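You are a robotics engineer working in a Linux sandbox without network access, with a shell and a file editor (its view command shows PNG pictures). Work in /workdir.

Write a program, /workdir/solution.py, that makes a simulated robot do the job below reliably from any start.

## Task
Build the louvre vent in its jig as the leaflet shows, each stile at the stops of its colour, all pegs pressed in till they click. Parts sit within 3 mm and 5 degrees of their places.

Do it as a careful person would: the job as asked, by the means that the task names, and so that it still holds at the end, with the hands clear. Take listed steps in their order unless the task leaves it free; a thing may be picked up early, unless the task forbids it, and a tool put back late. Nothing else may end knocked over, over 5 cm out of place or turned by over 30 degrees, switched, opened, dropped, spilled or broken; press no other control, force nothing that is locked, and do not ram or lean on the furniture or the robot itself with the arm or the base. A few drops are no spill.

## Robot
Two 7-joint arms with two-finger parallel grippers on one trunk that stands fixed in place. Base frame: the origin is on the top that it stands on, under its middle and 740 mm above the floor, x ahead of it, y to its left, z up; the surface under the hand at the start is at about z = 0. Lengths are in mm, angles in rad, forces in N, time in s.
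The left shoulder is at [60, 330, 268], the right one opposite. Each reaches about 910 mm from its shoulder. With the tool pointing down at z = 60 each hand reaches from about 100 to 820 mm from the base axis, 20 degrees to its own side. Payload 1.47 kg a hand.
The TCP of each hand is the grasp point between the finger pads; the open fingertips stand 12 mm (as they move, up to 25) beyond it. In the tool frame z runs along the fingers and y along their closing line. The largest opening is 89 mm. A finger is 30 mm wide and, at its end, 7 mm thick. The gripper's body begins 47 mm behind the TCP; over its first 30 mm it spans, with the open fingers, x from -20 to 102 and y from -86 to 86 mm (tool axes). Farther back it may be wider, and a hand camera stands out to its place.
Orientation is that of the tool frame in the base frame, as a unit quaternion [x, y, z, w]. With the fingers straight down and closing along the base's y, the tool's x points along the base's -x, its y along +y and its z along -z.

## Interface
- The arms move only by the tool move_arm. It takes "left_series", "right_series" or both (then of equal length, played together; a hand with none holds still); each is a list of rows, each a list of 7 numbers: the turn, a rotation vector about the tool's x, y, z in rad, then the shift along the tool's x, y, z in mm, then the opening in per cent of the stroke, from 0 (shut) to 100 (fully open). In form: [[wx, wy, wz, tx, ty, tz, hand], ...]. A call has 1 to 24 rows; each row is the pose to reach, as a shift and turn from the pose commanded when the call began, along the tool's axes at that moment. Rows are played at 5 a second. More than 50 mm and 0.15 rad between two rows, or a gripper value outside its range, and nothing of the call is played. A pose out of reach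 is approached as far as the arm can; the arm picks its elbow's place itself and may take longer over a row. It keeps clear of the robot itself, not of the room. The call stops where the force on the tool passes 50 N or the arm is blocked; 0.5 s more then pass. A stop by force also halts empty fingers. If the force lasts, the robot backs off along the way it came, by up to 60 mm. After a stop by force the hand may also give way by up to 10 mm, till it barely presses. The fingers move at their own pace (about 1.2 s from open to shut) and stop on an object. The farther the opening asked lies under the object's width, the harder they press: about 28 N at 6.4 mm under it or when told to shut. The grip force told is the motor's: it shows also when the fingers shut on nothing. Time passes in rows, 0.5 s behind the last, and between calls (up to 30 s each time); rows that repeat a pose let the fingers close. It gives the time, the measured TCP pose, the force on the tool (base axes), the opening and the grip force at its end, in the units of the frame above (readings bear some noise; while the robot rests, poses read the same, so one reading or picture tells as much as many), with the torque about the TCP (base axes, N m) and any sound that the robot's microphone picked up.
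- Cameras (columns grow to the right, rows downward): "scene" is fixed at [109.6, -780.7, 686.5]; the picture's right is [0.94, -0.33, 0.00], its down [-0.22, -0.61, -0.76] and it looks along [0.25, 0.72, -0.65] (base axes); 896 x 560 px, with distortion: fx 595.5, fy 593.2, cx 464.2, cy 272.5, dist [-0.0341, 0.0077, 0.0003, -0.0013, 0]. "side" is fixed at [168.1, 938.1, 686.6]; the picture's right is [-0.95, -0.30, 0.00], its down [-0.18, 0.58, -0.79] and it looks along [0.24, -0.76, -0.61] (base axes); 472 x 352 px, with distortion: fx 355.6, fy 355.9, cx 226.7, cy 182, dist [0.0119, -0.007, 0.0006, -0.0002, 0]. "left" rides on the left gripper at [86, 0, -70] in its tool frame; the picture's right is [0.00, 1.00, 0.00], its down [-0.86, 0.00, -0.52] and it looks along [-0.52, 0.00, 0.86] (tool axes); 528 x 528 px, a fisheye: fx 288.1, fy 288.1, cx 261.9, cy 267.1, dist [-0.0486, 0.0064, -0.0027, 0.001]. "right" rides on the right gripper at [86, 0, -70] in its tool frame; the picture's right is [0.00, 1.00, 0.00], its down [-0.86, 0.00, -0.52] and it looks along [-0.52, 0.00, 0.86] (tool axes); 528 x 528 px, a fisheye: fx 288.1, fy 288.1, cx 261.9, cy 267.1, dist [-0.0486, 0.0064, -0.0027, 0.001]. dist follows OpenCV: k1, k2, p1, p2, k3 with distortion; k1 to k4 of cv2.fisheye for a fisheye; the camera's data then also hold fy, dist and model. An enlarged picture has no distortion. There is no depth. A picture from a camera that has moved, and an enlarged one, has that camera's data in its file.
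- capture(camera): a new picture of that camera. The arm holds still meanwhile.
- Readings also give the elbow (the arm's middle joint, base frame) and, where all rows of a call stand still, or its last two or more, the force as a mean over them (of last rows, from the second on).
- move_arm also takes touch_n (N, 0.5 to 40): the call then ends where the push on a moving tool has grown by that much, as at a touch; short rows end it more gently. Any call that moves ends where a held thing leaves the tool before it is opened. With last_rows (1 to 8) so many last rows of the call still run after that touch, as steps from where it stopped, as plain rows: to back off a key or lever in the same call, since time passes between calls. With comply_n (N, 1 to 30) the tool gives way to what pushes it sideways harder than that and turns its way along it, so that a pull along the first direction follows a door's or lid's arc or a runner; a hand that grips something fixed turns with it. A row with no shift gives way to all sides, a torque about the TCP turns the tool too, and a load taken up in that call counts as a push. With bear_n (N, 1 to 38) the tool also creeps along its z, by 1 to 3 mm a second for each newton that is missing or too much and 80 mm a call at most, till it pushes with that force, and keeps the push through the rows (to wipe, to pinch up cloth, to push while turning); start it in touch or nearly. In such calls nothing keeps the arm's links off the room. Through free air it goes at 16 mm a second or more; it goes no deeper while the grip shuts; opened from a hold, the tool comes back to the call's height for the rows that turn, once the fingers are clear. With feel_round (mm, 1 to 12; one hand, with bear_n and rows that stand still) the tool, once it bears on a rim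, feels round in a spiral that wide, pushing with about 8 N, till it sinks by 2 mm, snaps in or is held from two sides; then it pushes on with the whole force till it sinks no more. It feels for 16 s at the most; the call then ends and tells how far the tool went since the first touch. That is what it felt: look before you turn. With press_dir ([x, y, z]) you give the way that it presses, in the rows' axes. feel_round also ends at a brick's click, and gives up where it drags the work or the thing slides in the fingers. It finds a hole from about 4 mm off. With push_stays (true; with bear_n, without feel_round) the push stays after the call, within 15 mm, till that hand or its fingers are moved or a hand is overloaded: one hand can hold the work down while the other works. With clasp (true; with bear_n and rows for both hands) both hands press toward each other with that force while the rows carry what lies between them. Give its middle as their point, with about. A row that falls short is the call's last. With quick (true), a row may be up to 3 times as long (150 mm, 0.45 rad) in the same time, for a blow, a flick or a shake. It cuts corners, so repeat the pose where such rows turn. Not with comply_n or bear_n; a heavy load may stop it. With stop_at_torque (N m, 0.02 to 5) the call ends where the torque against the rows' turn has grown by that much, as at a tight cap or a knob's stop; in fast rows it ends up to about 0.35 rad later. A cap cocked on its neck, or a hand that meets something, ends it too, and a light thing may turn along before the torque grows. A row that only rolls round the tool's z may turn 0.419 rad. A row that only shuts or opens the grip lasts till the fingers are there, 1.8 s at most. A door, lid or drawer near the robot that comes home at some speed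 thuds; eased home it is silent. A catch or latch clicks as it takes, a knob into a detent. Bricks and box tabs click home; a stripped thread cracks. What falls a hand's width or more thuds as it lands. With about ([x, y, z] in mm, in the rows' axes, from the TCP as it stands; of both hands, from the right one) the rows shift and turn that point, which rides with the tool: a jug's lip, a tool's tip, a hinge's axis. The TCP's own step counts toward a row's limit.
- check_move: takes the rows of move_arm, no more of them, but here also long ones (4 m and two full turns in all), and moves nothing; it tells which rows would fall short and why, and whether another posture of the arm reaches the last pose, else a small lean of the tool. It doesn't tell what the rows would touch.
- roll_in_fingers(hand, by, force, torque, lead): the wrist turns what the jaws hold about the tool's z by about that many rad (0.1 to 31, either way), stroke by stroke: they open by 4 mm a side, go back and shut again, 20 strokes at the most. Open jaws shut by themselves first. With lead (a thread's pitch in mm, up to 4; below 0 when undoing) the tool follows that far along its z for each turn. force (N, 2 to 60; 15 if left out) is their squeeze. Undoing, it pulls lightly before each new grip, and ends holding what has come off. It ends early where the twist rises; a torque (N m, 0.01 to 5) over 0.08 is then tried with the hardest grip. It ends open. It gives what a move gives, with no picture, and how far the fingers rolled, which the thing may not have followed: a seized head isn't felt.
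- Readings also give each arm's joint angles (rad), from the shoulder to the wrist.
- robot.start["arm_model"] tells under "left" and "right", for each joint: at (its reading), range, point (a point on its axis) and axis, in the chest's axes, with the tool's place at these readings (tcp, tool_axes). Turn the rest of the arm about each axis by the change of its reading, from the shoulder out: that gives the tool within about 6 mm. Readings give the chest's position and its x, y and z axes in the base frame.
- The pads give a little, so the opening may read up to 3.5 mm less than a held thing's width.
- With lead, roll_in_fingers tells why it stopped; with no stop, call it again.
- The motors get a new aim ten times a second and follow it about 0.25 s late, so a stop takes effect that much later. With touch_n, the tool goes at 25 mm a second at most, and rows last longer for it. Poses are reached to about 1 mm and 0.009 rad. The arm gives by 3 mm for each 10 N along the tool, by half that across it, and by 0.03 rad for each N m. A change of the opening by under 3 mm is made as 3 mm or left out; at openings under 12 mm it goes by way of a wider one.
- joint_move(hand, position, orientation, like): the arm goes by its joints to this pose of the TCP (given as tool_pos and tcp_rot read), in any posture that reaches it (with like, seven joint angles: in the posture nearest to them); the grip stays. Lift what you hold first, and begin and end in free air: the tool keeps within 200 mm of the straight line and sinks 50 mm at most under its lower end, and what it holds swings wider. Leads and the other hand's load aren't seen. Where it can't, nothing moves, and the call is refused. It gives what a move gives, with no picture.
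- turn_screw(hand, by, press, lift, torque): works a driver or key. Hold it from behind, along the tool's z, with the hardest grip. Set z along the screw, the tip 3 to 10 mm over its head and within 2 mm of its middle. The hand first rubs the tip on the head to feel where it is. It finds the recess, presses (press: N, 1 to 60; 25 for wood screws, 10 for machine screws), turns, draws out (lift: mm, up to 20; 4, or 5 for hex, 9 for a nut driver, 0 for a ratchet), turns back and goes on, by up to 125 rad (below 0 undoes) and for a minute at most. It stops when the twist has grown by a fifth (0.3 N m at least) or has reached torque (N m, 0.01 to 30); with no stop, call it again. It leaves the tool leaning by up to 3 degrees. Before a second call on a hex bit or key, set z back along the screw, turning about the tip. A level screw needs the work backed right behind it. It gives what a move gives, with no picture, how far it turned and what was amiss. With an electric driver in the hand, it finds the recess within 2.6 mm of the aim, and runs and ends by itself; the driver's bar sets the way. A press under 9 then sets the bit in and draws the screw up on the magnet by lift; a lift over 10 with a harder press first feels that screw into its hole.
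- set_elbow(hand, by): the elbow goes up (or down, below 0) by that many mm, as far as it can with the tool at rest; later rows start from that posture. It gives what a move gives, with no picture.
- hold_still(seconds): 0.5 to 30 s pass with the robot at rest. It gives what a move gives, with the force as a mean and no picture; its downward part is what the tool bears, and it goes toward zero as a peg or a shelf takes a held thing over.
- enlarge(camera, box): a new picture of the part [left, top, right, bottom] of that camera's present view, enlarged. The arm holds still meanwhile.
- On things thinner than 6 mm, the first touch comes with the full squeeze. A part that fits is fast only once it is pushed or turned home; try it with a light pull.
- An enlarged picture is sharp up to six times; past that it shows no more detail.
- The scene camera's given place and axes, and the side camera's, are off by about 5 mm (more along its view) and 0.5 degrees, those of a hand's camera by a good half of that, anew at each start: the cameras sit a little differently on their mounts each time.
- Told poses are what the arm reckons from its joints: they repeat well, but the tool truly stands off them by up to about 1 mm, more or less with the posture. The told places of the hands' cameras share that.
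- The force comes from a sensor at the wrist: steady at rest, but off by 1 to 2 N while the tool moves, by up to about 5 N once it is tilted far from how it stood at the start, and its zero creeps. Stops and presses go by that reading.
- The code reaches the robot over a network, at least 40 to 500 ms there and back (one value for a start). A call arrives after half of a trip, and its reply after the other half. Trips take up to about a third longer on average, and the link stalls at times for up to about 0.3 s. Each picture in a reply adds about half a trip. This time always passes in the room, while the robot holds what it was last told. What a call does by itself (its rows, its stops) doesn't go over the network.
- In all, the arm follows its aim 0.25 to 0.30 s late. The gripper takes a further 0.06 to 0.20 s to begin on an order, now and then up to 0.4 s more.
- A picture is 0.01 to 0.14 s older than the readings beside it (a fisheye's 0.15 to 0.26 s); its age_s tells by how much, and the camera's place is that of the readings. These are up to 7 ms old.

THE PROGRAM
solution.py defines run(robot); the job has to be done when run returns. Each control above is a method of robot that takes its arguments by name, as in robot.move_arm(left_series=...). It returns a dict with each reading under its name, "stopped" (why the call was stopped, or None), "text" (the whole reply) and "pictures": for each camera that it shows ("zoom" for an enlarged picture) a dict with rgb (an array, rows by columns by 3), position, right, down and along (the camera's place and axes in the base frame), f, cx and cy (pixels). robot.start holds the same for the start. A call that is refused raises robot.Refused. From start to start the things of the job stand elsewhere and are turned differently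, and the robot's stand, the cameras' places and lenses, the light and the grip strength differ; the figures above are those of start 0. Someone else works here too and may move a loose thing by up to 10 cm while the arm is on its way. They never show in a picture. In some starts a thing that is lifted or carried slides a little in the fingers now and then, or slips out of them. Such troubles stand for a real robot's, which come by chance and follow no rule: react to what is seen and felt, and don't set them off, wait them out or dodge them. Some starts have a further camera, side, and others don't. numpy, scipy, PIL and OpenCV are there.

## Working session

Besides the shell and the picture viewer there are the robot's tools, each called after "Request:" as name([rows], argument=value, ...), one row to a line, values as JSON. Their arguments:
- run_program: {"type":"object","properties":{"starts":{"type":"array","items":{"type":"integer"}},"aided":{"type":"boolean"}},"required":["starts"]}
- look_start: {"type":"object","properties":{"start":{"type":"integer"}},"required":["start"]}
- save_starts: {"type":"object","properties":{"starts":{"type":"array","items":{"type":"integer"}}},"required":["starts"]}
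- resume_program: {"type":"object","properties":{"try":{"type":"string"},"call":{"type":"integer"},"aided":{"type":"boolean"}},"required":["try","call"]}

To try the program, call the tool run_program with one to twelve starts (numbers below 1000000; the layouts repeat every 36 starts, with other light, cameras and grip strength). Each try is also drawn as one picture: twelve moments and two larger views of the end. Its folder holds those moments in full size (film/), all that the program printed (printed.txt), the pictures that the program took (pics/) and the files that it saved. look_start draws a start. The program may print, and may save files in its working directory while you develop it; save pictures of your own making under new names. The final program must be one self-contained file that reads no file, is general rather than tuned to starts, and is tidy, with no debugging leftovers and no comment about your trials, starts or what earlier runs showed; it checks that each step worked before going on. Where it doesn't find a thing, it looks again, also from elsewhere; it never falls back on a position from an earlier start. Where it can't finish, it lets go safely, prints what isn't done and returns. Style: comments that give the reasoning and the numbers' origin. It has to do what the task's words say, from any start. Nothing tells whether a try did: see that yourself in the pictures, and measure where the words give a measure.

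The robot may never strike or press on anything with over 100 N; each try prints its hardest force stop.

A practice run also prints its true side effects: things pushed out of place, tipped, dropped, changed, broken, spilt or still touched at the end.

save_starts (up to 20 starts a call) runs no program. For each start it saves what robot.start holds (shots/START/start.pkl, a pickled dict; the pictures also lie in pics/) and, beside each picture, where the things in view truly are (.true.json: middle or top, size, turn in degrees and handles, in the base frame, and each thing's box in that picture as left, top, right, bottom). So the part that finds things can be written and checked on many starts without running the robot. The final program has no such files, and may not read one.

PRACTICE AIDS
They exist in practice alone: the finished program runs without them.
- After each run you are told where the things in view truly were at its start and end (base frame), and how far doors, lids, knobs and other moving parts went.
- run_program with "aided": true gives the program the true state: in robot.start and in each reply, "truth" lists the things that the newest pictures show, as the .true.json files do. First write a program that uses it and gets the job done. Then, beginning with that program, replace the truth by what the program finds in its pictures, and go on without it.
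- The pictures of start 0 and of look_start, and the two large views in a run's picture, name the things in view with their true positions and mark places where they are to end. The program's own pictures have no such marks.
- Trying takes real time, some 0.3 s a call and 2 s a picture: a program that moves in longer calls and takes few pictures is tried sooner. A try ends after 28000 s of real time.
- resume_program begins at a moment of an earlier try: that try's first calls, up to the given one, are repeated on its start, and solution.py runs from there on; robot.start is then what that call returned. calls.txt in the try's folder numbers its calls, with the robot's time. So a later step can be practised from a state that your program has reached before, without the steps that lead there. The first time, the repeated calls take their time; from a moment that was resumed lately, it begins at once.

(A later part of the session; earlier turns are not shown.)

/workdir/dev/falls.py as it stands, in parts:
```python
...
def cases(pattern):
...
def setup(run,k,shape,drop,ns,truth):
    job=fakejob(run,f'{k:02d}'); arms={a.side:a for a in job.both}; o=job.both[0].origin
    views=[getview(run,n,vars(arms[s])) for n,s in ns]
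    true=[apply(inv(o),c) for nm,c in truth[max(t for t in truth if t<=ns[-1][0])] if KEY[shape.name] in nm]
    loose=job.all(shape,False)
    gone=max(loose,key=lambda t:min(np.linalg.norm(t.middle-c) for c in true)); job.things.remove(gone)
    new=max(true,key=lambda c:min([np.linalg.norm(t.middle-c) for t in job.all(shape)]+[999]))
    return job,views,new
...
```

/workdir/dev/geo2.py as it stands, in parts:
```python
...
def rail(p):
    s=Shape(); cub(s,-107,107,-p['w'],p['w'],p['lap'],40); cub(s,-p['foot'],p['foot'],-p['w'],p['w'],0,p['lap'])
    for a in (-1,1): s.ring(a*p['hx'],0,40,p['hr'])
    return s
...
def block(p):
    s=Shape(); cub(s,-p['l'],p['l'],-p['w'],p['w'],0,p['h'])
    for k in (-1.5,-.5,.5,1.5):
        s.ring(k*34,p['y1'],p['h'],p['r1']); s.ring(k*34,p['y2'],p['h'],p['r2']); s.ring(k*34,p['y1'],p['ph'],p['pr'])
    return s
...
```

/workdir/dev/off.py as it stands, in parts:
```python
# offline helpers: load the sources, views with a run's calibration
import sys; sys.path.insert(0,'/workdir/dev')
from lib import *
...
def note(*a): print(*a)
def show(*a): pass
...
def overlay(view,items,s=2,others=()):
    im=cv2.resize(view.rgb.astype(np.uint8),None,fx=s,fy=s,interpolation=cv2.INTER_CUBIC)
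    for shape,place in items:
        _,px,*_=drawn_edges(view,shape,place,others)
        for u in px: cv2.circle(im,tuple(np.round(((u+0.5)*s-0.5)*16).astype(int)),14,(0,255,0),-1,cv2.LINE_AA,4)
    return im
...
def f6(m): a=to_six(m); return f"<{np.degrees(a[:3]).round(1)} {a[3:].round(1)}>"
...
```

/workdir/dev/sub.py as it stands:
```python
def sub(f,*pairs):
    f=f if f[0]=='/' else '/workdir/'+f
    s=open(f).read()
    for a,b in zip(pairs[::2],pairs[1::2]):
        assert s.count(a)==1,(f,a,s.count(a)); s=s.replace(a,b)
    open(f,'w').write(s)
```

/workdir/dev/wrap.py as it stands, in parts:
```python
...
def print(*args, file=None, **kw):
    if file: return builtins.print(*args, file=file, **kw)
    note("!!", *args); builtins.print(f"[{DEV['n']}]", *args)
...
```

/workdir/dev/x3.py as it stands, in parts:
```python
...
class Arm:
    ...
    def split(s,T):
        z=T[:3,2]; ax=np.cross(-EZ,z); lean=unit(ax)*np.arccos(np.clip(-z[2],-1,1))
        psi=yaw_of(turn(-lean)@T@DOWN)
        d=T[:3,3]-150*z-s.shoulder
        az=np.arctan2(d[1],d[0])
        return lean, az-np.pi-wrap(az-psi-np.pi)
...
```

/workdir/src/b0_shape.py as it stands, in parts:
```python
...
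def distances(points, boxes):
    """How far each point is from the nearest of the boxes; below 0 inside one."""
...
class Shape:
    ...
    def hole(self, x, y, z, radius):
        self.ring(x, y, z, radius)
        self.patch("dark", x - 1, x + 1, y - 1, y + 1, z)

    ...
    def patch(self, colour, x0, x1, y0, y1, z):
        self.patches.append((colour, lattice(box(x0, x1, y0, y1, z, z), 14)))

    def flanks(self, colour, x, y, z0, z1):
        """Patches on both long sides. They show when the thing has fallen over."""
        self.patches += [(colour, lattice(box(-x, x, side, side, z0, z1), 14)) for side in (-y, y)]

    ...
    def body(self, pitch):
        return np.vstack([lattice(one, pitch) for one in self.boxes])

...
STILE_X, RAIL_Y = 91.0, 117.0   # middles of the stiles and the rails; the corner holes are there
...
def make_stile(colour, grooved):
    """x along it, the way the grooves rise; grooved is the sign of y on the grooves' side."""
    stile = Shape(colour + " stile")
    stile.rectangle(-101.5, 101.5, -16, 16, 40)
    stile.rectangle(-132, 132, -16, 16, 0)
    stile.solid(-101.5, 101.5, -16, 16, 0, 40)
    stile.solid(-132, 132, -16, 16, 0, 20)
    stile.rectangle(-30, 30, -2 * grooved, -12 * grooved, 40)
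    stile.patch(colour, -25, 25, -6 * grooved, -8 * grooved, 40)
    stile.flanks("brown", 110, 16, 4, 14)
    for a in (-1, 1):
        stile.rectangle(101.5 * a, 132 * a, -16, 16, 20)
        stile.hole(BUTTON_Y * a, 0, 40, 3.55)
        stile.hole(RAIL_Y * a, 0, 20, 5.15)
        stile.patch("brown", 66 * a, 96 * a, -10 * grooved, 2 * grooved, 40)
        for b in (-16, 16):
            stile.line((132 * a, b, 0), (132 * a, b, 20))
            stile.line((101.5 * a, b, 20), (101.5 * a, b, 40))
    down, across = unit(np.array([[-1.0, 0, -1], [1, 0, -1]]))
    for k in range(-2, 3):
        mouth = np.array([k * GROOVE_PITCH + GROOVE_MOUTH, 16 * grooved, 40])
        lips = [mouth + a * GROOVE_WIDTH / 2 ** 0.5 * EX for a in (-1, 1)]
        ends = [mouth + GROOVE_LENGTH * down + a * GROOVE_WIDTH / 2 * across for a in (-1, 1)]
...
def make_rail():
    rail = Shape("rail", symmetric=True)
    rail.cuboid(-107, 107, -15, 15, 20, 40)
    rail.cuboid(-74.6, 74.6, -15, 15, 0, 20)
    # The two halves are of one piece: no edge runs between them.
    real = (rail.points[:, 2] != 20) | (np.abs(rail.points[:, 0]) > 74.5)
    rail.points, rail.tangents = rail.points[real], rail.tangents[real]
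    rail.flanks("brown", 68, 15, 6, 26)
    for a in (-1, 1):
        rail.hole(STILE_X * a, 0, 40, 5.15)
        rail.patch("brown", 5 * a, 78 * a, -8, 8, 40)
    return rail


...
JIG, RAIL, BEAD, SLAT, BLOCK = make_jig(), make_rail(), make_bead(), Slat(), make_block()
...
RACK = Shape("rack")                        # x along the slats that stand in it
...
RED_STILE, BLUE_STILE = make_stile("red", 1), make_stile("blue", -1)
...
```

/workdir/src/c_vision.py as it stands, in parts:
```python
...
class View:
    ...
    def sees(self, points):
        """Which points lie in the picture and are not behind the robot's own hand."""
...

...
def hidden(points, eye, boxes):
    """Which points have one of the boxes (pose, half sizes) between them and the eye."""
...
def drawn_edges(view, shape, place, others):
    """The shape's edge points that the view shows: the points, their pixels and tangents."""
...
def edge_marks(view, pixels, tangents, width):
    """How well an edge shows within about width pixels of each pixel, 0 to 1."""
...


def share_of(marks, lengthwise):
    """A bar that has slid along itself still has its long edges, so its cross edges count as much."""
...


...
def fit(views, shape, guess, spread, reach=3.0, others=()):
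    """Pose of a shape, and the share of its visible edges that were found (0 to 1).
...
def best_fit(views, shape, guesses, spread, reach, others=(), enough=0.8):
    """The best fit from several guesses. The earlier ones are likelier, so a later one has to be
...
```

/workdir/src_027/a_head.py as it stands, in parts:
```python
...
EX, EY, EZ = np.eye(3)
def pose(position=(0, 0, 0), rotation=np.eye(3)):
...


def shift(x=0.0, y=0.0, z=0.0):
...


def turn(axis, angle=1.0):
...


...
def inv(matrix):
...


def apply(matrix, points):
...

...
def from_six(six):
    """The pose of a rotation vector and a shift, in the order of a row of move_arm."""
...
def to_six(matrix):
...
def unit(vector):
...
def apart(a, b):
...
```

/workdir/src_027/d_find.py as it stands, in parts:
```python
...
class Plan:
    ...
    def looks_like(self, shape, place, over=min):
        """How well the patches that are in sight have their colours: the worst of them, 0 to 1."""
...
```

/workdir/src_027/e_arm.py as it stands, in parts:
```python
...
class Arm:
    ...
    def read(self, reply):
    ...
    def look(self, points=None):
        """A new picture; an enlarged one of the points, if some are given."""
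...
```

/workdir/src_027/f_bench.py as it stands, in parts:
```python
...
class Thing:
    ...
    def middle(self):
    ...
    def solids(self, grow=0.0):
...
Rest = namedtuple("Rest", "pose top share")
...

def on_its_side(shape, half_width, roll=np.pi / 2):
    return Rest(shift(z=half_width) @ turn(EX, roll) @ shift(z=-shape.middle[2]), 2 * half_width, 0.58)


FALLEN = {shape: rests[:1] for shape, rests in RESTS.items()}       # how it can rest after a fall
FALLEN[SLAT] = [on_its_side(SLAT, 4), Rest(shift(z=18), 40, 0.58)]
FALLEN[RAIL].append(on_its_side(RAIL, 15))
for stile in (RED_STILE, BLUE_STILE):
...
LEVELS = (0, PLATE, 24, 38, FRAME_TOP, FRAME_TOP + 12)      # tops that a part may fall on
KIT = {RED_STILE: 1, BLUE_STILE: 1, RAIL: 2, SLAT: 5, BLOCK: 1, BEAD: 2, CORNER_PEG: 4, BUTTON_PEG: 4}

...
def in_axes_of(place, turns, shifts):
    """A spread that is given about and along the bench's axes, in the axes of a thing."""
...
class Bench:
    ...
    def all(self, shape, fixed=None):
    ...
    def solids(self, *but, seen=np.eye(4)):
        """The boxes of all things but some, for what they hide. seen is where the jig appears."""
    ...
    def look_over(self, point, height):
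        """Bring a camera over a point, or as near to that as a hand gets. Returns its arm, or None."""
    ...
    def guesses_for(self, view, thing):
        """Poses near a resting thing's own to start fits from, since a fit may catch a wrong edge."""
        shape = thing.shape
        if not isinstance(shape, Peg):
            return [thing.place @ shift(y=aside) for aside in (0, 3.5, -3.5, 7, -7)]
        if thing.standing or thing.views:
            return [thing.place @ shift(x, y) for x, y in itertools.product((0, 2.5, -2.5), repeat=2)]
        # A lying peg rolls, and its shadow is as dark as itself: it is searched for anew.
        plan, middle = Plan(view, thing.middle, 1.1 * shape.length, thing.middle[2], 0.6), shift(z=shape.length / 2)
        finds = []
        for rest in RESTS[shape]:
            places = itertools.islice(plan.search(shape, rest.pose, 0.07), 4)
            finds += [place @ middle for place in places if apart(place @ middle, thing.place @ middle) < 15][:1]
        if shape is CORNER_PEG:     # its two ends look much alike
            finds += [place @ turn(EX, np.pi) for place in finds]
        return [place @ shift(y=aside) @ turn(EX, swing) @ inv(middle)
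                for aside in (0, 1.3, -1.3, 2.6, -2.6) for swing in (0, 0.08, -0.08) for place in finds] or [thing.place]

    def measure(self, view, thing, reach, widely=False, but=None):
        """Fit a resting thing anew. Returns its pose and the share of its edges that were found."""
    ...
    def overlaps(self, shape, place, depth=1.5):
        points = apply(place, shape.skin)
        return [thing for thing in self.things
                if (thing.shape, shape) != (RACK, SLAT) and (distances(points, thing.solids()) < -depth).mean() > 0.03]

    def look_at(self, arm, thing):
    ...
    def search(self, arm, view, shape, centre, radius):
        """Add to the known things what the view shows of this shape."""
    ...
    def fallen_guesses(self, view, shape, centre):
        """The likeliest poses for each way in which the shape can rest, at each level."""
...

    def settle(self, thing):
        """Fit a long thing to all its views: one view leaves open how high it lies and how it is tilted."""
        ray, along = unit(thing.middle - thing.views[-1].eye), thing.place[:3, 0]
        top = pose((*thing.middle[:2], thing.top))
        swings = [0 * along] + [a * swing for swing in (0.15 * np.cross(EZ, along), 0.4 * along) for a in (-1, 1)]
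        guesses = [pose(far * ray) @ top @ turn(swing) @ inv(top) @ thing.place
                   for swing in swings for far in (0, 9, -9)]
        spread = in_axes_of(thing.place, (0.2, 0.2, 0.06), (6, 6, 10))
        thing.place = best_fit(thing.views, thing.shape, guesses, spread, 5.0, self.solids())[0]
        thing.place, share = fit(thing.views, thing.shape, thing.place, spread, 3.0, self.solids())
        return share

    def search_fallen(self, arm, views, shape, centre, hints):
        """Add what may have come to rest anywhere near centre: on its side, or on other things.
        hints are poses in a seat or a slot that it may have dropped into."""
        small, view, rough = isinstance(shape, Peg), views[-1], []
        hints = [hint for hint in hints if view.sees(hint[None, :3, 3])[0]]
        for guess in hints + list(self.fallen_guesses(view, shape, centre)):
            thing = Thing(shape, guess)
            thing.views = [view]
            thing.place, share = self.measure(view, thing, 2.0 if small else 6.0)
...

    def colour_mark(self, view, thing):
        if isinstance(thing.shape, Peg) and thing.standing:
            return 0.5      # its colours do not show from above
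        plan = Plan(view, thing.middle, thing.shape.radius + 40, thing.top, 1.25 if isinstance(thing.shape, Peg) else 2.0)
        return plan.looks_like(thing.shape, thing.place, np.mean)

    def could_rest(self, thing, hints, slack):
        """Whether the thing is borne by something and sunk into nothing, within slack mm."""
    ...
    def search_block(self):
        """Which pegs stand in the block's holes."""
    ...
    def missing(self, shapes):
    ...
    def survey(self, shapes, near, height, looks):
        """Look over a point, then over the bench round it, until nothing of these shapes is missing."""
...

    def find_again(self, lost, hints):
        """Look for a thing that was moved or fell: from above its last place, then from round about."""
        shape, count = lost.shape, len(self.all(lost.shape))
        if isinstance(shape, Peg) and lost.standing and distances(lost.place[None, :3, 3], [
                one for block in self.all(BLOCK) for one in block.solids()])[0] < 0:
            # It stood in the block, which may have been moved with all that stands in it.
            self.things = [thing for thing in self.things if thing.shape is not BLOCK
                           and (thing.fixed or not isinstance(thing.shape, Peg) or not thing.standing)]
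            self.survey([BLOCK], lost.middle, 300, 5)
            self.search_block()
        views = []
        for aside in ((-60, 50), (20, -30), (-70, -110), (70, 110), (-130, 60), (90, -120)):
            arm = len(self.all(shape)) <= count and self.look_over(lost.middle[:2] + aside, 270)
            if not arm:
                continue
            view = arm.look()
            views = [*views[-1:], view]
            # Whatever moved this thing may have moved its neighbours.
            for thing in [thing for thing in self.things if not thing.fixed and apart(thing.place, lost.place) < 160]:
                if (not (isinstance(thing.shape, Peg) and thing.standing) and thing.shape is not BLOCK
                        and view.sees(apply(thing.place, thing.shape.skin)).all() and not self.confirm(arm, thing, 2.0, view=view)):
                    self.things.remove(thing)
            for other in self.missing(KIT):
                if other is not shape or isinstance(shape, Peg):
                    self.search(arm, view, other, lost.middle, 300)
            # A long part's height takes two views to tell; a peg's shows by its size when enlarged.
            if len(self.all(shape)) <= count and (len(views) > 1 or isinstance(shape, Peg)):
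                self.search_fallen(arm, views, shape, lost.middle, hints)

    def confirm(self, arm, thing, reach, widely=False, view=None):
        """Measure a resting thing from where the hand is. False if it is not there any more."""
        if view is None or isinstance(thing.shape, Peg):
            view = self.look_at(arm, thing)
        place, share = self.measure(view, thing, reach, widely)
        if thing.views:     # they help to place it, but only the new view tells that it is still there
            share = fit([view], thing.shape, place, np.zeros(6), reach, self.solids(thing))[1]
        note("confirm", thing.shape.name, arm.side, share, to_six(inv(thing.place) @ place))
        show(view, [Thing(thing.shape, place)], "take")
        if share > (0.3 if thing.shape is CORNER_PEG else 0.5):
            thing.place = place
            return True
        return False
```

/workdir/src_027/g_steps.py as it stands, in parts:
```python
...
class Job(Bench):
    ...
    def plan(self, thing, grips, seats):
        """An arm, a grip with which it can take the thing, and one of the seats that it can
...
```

```bash
cd /workdir; cat > /tmp/e2.py <<'EOF'
import sys; sys.path.insert(0,'/workdir/dev')
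from sub import sub
s=open('/workdir/src/f_bench.py').read()
old=s[s.index('    def search_fallen('):s.index('    def colour_mark(')]
old2=s[s.index('    def find_again('):s.index('    def confirm(')]
sub('src/f_bench.py',
'''            return [thing.place @ shift(y=aside) for aside in (0, 3.5, -3.5, 7, -7)]
''','''            return [thing.place @ shift(x, y) for x, y in ((0, 0), (0, 3.5), (0, -3.5), (6, 0), (-6, 0), (0, 7), (0, -7))]
''',
'''        points = apply(place, shape.skin)
        return [thing for thing in self.things
                if (thing.shape, shape) != (RACK, SLAT) and (distances(points, thing.solids()) < -depth).mean() > 0.03]
''','''        """The things that this one would be sunk into, with its skin or with its very core."""
        skin, core = apply(place, shape.skin), np.array([middle[:3, 3] for middle, _ in shape.solids(place)])
        return [thing for thing in self.things if (thing.shape, shape) != (RACK, SLAT)
                and ((distances(skin, thing.solids()) < -depth).mean() > 0.03 or distances(core, thing.solids()).min() < -1)]
''',
'''FALLEN[SLAT] = [on_its_side(SLAT, 4), Rest(shift(z=18), 40, 0.58)]
''','''FALLEN[SLAT] = [on_its_side(SLAT, 4), Rest(shift(z=18), 40, 0.58), Rest(shift(z=14) @ turn(EX, np.pi / 4), 22, 0.58)]
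''',
old,'''    def known_edges(self, view):
        """The edges of all known things in a view: their points, pixels, tangents, and how well they show."""
        edges = [(np.zeros((0, 3)), np.zeros((0, 2)), np.zeros((0, 2)), np.zeros(0))]
        for thing in self.things:
            points, pixels, tangents, scale, _ = drawn_edges(view, thing.shape, thing.place, self.solids(thing))
            edges.append((apply(thing.place, points), pixels, tangents, edge_marks(view, pixels, tangents, scale)))
        return [np.concatenate(column) for column in zip(*edges)]

    def own_share(self, view, thing, known):
        """The share of a find's edges that show. Edges that belong to known things count for
        little, and those that show where it should hide them count against it."""
        points, known_pixels, known_tangents, known_marks = known
        _, pixels, tangents, scale, lengthwise = drawn_edges(view, thing.shape, thing.place, self.solids(thing))
        marks = edge_marks(view, pixels, tangents, np.maximum(0.25 * scale, 1.0))
        ways = (known_pixels - pixels[:, None]) / scale[:, None, None]
        along, across = (np.abs(np.einsum("ikc,ic->ik", ways, axis)) for axis in (tangents, tangents[:, ::-1] * (1, -1)))
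        borrowed = ((across < 1.3) & (along < 2.5) & (np.abs(tangents @ known_tangents.T) > 0.97)).any(1)
        through = known_marks[hidden(points, view.eye, thing.solids(-1.5))]
        share = share_of(np.where(borrowed, np.minimum(marks, 0.35), marks), lengthwise)
        return share - 0.6 * np.maximum(through - 0.3, 0).sum() / (len(through) + 8)

    def search_fallen(self, arm, views, shape, centre, hints):
        """What may have come to rest anywhere near centre, on its side or on other things, each
        with a mark. hints are poses in a seat or a slot that it may have dropped into."""
        small, view, rough = isinstance(shape, Peg), views[-1], []
        known = [self.known_edges(one) for one in views]
        hints = [hint for hint in hints if view.sees(hint[None, :3, 3])[0]]
        for guess in hints + list(self.fallen_guesses(view, shape, centre)):
            thing = Thing(shape, guess)
            thing.views = [view]
            thing.place, share = self.measure(view, thing, 2.0 if small else 6.0)
            if share > 0.25 and self.could_rest(thing, hints, 12):
                rough.append((self.own_share(view, thing, known[-1]) + self.colour_mark(view, thing) / 3, len(rough), thing))
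        finds, tried = [], []
        for _, _, thing in sorted(rough, reverse=True):
            corners = apply(thing.place, shape.body(1e4))
            if len(tried) == 8 or any(np.linalg.norm(corners[:, None] - other, axis=2).min(1).max() < 5 for other in tried):
                continue
            tried.append(corners)
            if small:
                thing.views = [self.look_at(arm, thing)]
                thing.place, _ = self.measure(thing.views[0], thing, 1.5, widely=True)
                share = self.own_share(thing.views[0], thing, self.known_edges(thing.views[0]))
            else:
                thing.views = list(views)
                self.settle(thing)
                share = np.mean([self.own_share(one, thing, edges) for one, edges in zip(views, known)])
            looks = self.colour_mark(view, thing)
            note("fallen", shape.name, to_six(thing.place), share, looks, self.could_rest(thing, hints, 3.5))
            if share > 0.35 and looks > 0.2 and self.could_rest(thing, hints, 3.5):
                finds.append((share + looks / 5, thing))
        return finds

''',
'''        return plan.looks_like(thing.shape, thing.place, np.mean)

    def could''','''        # Only its tag tells one stile from the other, so none of its colours may be amiss.
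        return plan.looks_like(thing.shape, thing.place, min if thing.standing and not thing.shape.symmetric else np.mean)

    def could''',
'''        thing.place, share = fit(thing.views, thing.shape, thing.place, spread, 3.0, self.solids())
        return share
''','''        thing.place = fit(thing.views, thing.shape, thing.place, spread, 3.0, self.solids())[0]
''',
old2,'''    def find_again(self, lost, hints):
        """Look for a thing that was moved or fell: from above its last place, then from round about."""
        shape, count, small = lost.shape, len(self.all(lost.shape)), isinstance(lost.shape, Peg)
        if small and lost.standing and distances(lost.place[None, :3, 3], [
                one for block in self.all(BLOCK) for one in block.solids()])[0] < 0:
            # It stood in the block, which may have been moved with all that stands in it.
            self.things = [thing for thing in self.things if thing.shape is not BLOCK
                           and (thing.fixed or not isinstance(thing.shape, Peg) or not thing.standing)]
            self.survey([BLOCK], lost.middle, 300, 5)
            self.search_block()
        views, finds = [], []
        for aside in ((-60, 50), (20, -30), (-70, -110), (70, 110), (-130, 60), (90, -120)):
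            if len(self.all(shape)) > count or any(mark > SURE for mark, _ in finds):
                break
            arm = self.look_over(lost.middle[:2] + aside, 270)
            if not arm:
                continue
            view = arm.look()
            views = [*views[-1:], view]
            # Whatever moved this thing may have moved its neighbours.
            for thing in [thing for thing in self.things if not thing.fixed and apart(thing.place, lost.place) < 160]:
                if (not (isinstance(thing.shape, Peg) and thing.standing) and thing.shape is not BLOCK
                        and view.sees(apply(thing.place, thing.shape.skin)).all()
                        and not self.confirm(arm, thing, 3.0, widely=not isinstance(thing.shape, Peg), view=view)):
                    self.things.remove(thing)
                    count -= thing.shape is shape
            for other in self.missing(KIT):
                if other is not shape or small:
                    self.search(arm, view, other, lost.middle, 300)
            # A long part's height takes two views to tell; a peg's shows by its size when enlarged.
            if len(self.all(shape)) <= count and (len(views) > 1 or small):
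                finds += self.search_fallen(arm, views, shape, lost.middle, hints)
        if small and len(self.all(shape)) <= count and not any(mark > SURE for mark, _ in finds):
            self.survey([shape], lost.middle, 300, 16)      # it may have rolled a long way
        for mark, thing in sorted(finds, key=lambda find: -find[0]):
            # More than one is missing where the rack was moved; then all of them show equally well.
            if (shape in self.missing(KIT) and (mark > SURE or len(self.all(shape)) <= count)
                    and not any(other.shape is shape for other in self.overlaps(shape, thing.place))):
                self.things.append(thing)
                show(thing.views[-1], [thing], "fallen")

''',
'''KIT = {RED''','''SURE = 0.7      # the mark of a fallen thing that is plainly seen; look-alikes stay well below it
KIT = {RED''')
EOF
python3 /tmp/e2.py
cat > dev/t3.py <<'EOF'
from falls import *
import off, multiprocessing, io, contextlib
def one(i):
    c=CASES[i]; job,views,new=setup(*c); out=f"{i} {c[0][4:]} {c[2].name}: "; t=time.time()
    rows=[]; off.__dict__['note']=lambda *a: rows.append(a)
    for j in range(1,len(views)):
        rows.clear(); finds=job.search_fallen(None,views[j-1:j+1],c[2],c[3][:3,3],[])
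        allr=[(r[3]+r[4]/5,r[3],r[4],np.linalg.norm(apply(from_six(r[2]),c[2].middle)-new),r[5]) for r in rows if r[0]=='fallen']
        good=[r for r in allr if r[3]<5]; bad=[r for r in allr if r[3]>=5 and r[4] and r[2]>0.2]
        f=lambda rs: ("%.2f(%.2f,%.1f d%.0f %s)"%(*max(rs)[:4],'' if max(rs)[4] else 'norest') if rs else '-')
        out+=f"[T {f(good)} F {f(bad)}] "
    return out+f"{time.time()-t:.0f}s"
CASES=list(cases(sys.argv[2] if len(sys.argv)>2 else '027_*'))
if __name__=='__main__':
    cv2.setNumThreads(1)
    sel=[int(x) for x in sys.argv[1].split(',')] if len(sys.argv)>1 and sys.argv[1]!='all' else range(len(CASES))
    with multiprocessing.Pool(2) as p:
        for o in p.imap(one,sel): print(o,flush=True)
EOF
cd dev; OMP_NUM_THREADS=1 timeout 570 python3 t3.py
```

```text
0 start1 red stile: [T 0.74(0.54,1.0 d2 ) F 0.46(0.31,0.7 d9 )] 32s
1 start1 slat: [T - F 0.54(0.37,0.9 d16 )] 21s
2 start1 slat: [T 1.00(0.81,1.0 d2 ) F 0.70(0.54,0.8 d43 )] 21s
3 start1 rail: [T 1.08(0.88,1.0 d1 ) F 0.32(0.18,0.7 d222 )] 18s
4 start1 rail: [T 1.11(0.91,1.0 d1 ) F 0.30(0.14,0.8 d253 )] 17s
5 start10 blue stile: [T 0.90(0.70,1.0 d1 ) F 0.72(0.52,1.0 d25 )] 33s
6 start10 slat: [T 1.08(0.91,0.9 d3 ) F -] 15s
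7 start10 slat: [T 0.86(0.78,0.4 d2 ) F 0.56(0.38,0.9 d38 )] 22s
8 start11 blue stile: [T - F 0.48(0.28,1.0 d14 )] [T 0.51(0.31,1.0 d1 ) F 0.17(0.05,0.6 d151 )] [T - F 0.29(0.10,1.0 d180 )] 100s
9 start11 slat: [T 0.89(0.83,0.3 d2 ) F 0.46(0.37,0.5 d22 )] 19s
10 start3 red stile: [T 0.69(0.49,1.0 d3 ) F 0.29(0.14,0.7 d225 )] [T 0.72(0.52,1.0 d2 ) F 0.51(0.31,1.0 d8 )] 63s
11 start3 blue stile: [T - F 1.02(0.87,0.8 d211 )] 30s
12 start3 slat: [T 0.99(0.85,0.7 d1 ) F 0.49(0.33,0.8 d68 )] 18s
13 start3 rail: [T 1.05(0.85,1.0 d1 ) F 0.71(0.51,1.0 d6 )] 18s
14 start4 slat: [T 1.01(0.87,0.7 d2 ) F 0.41(0.26,0.7 d38 )] 20s
15 start4 slat: [T 0.92(0.84,0.4 d2 ) F 0.60(0.43,0.9 d32 )] 21s
16 start4 cover bead: [T 0.99(0.79,1.0 d1 ) F 0.18(0.08,0.5 d205 )] 11s
17 start5 slat: [T 0.94(0.75,0.9 d1 ) F 0.50(0.45,0.2 d51 )] 21s
18 start5 rail: [T 0.97(0.77,1.0 d2 ) F 0.28(0.14,0.7 d234 )] 21s
19 start6 blue stile: [T 1.08(0.88,1.0 d2 ) F -] 30s
20 start6 slat: [T 0.94(0.81,0.6 d2 ) F 0.56(0.39,0.9 d81 )] 19s
21 start7 red stile: [T 0.94(0.74,1.0 d1 ) F 0.30(0.12,0.9 d13 )] 34s
22 start7 slat: [T 0.92(0.75,0.8 d0 ) F 0.57(0.38,1.0 d32 )] 23s
23 start7 slat: [T 0.42(0.42,0.0 d4 norest) F 0.46(0.37,0.4 d12 )] [T - F 0.27(0.12,0.8 d148 )] 43s
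24 start8 red stile: [T 1.02(0.82,1.0 d1 ) F -] 29s
25 start8 rail: [T 1.00(0.80,1.0 d1 ) F 0.27(0.16,0.6 d263 )] 20s
26 start9 red stile: [T 0.96(0.76,1.0 d3 ) F 0.34(0.22,0.6 d38 )] 34s
27 start9 rail: [T 1.05(0.85,1.0 d3 ) F 0.34(0.14,1.0 d368 )] 19s
```

```bash
cd /workdir; sed -i 's/^SURE = 0.7 /SURE = 0.8 /' src/f_bench.py; cat > dev/t4.py <<'EOF'
from falls import *
import off
CASES=list(cases(sys.argv[2] if len(sys.argv)>2 else '027_*')); ims=[]
for i,j in [map(int,x.split(':')) for x in sys.argv[1].split(',')]:
    c=CASES[i]; job,views,new=setup(*c); rows=[]; off.__dict__['note']=lambda *a: rows.append(a)
    job.search_fallen(None,views[j-1:j+1],c[2],c[3][:3,3],[])
    r=min(rows,key=lambda r:np.linalg.norm(apply(from_six(r[2]),c[2].middle)-new)); print(i,new,f6(from_six(r[2])),r[3:])
    col=[]
    for v in views[j-1:j+1]:
        im=overlay(v,[(c[2],from_six(r[2]))],3); u=(v.pixels(new)*3).astype(int); cv2.circle(im,tuple(u),4,(255,0,0),-1)
        im=cv2.copyMakeBorder(im,260,260,260,260,0); col.append(im[u[1]:u[1]+520,u[0]:u[0]+520,::-1])
    ims.append(np.vstack(col))
cv2.imwrite('/tmp/m.png',np.hstack(ims))
EOF
cd dev; python3 t4.py 1:1,8:2,23:1
```

```text
1 [11.3 91.3 40.9] <[ 76.3 -15.6  -4.1] [16.4 92.9 34.8]> (np.float64(0.44113354093893), np.float32(0.3789627), False)
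8 [  -3.6 -187.9   28.7] <[-75.5  83.  -58.9] [ -23.2 -186.8   34.2]> (np.float64(0.31191976983715763), np.float32(0.99705744), np.True_)
23 [-54.4 157.8  17.3] <[ -16.3  -58.  -165.1] [-56.9 154.7  18.1]> (np.float64(0.4165636941324942), np.float32(0.015202145), False)
```

View /tmp/m.png

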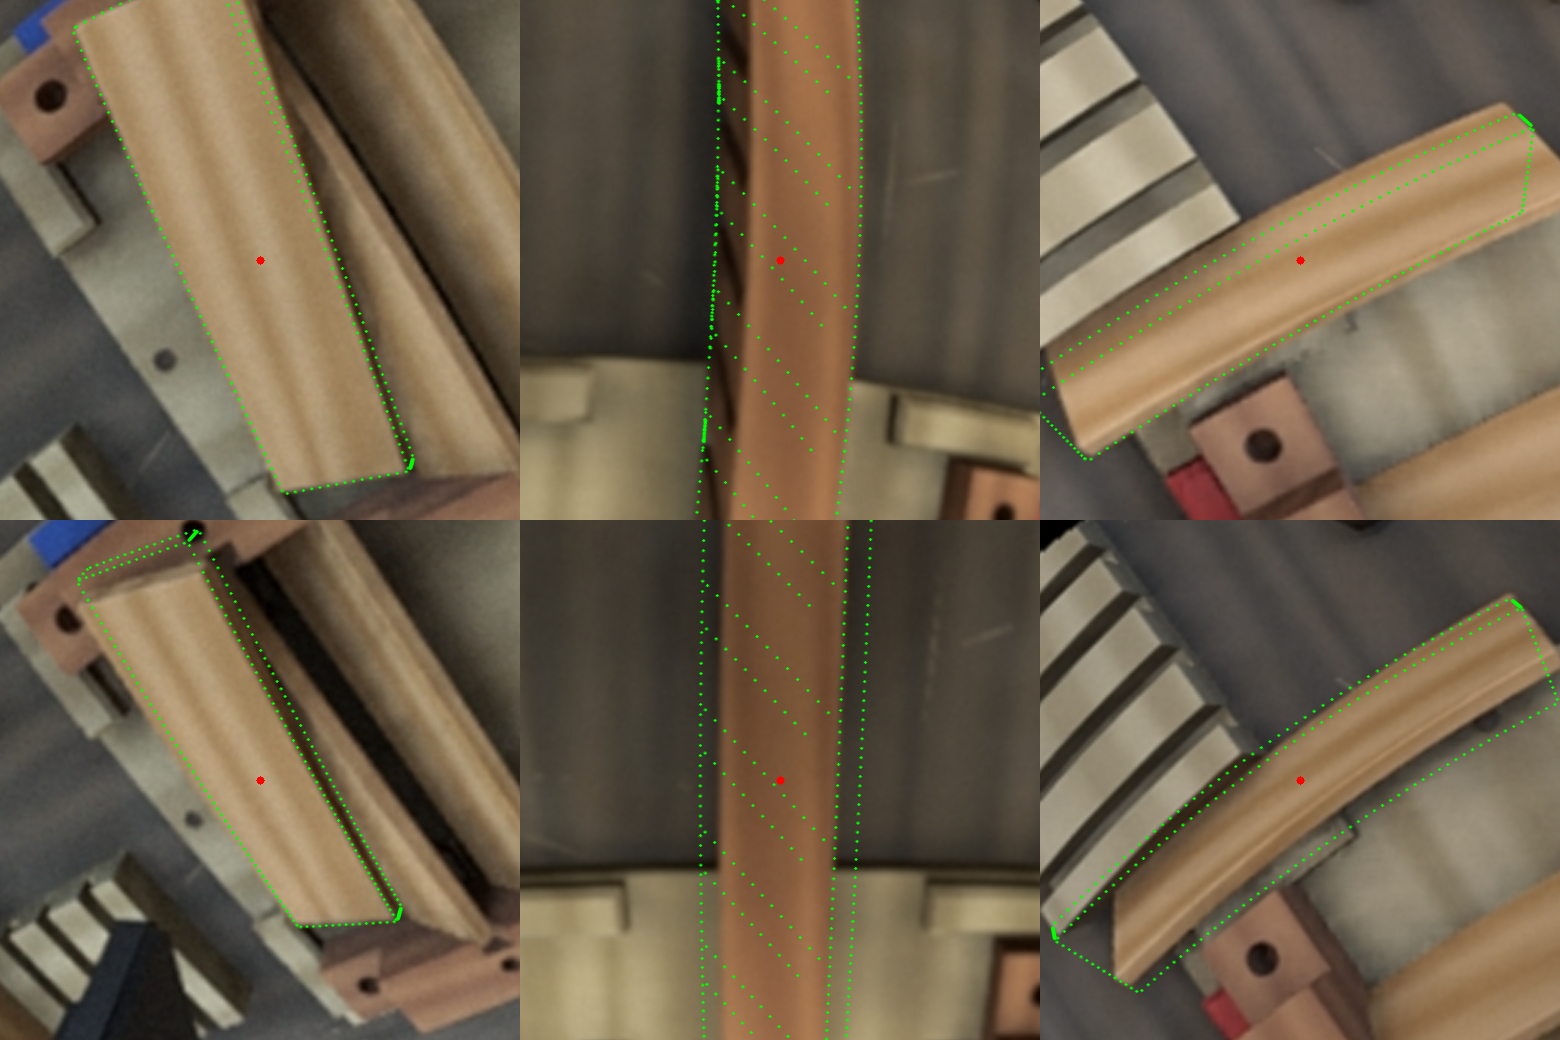

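```bash
cd /workdir; cat > /tmp/e3.py <<'EOF'
import sys; sys.path.insert(0,'/workdir/dev')
from sub import sub
s=open('/workdir/src/f_bench.py').read()
old=s[s.index('    def settle('):s.index('    def known_edges(')]
sub('src/f_bench.py',old,'''    def settle(self, thing):
        """Fit a long thing to all its views: one view leaves open how high it lies and how it is
        tilted. So it is lifted and swung about its top, again and again while that helps."""
        share, others = 0.0, self.solids()
        rolls = (0.4, 0.8) if thing.shape is SLAT else (0.4,)
        for _ in range(4):
            ray, along = unit(thing.middle - thing.views[-1].eye), thing.place[:3, 0]
            top = pose((*thing.middle[:2], thing.top))
            swings = [0.15 * np.cross(EZ, along), *np.outer(rolls, along)]
            guesses = [pose(far * ray) @ top @ turn(swing) @ inv(top) @ thing.place
                       for swing in [0 * along, *swings, *np.negative(swings)] for far in (0, 9, -9)]
            spread = in_axes_of(thing.place, (0.2, 0.2, 0.06), (6, 6, 10))
            thing.place = best_fit(thing.views, thing.shape, guesses, spread, 6.0, others)[0]
            before, (thing.place, share) = share, fit(thing.views, thing.shape, thing.place, spread, 3.0, others)
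            if not max(before + 0.03, 0.3) < share < 0.75:
                break

''',
''', Rest(shift(z=14) @ turn(EX, np.pi / 4), 22, 0.58)]
FALLEN[RAIL].append(on_its_side(RAIL, 15))
for stile in (RED_STILE, BLUE_STILE):
    FALLEN[stile] += [on_its_side(stile, 16), on_its_side(stile, 16, -np.pi / 2)]
''',''']
FALLEN[RAIL] += [rolled(RAIL, 15, 1), rolled(RAIL, 20, 2)]
for stile in (RED_STILE, BLUE_STILE):
    FALLEN[stile] += [rolled(stile, 16, 1), rolled(stile, 16, -1), rolled(stile, 20, 2)]
''',
'''def on_its_side(shape, half_width, roll=np.pi / 2):
    return Rest(shift(z=half_width) @ turn(EX, roll) @ shift(z=-shape.middle[2]), 2 * half_width, 0.58)
''','''def rolled(shape, half_height, quarters):
    return Rest(shift(z=half_height) @ turn(EX, quarters * np.pi / 2) @ shift(z=-shape.middle[2]), 2 * half_height, 0.58)
''','[on_its_side(SLAT, 4),','[rolled(SLAT, 4, 1),')
sub('src/b0_shape.py','''    stile.flanks("brown", 110, 16, 4, 14)
''','''    stile.flanks("brown", 110, 16, 4, 14)
    stile.patch("brown", -100, 100, -8, 8, 0)
''','''        stile.hole(RAIL_Y * a, 0, 20, 5.15)
''','''        stile.hole(RAIL_Y * a, 0, 20, 5.15)
''','''    rail.flanks("brown", 68, 15, 6, 26)
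''','''    rail.flanks("brown", 68, 15, 6, 26)
    rail.patch("brown", -68, 68, -8, 8, 0)
''')
EOF
python3 /tmp/e3.py; cd dev; OMP_NUM_THREADS=1 timeout 570 python3 t3.py 1,8,23,0,10,5,7,22
```

```text
1 start1 slat: [T 0.93(0.74,0.9 d2 ) F -] 26s
8 start11 blue stile: [T 1.01(0.82,1.0 d1 ) F 0.48(0.28,1.0 d14 )] [T 0.92(0.77,0.7 d1 ) F 0.74(0.57,0.8 d35 )] [T - F 0.30(0.17,0.6 d155 )] 144s
23 start7 slat: [T 0.78(0.72,0.3 d1 ) F -] [T - F 0.27(0.12,0.8 d148 )] 67s
0 start1 red stile: [T 0.79(0.62,0.9 d3 ) F -] 51s
10 start3 red stile: [T 0.70(0.53,0.9 d4 norest) F 0.39(0.30,0.5 d13 )] [T 0.72(0.52,1.0 d2 ) F 0.51(0.31,1.0 d8 )] 98s
5 start10 blue stile: [T 0.90(0.70,1.0 d1 ) F 0.98(0.80,0.9 d17 )] 57s
7 start10 slat: [T 0.86(0.78,0.4 d2 ) F 0.59(0.41,0.9 d35 )] 31s
22 start7 slat: [T 0.78(0.71,0.4 d1 ) F 0.50(0.35,0.8 d40 )] 41s
```

```bash
cd /workdir; sed -e 's/r=min(rows,key=.*-new));/r=max([r for r in rows if np.linalg.norm(apply(from_six(r[2]),c[2].middle)-new)>5],key=lambda r:r[3]);/' dev/t4.py > dev/t5.py; sed -i 's/overlay(v,\[(c\[2\],from_six(r\[2\]))\],3)/overlay(v,[(c[2],from_six(r[2]))],2)/; s/v.pixels(new)\*3/v.pixels(new)*2/' dev/t5.py; cd dev; python3 t5.py 5:1,8:2
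```

```text
5 [ -15.2 -260.    16.6] <[ -53.1 -154.8   51.9] [  -4.  -254.3   48.9]> (np.float64(0.7996060959919449), np.float32(0.92540187), np.True_)
8 [  -3.6 -187.9   28.7] <[-125.5 -122.1   -2.2] [  -4.2 -223.9   46.5]> (np.float64(0.5732052275773518), np.float32(0.83298665), np.True_)
```

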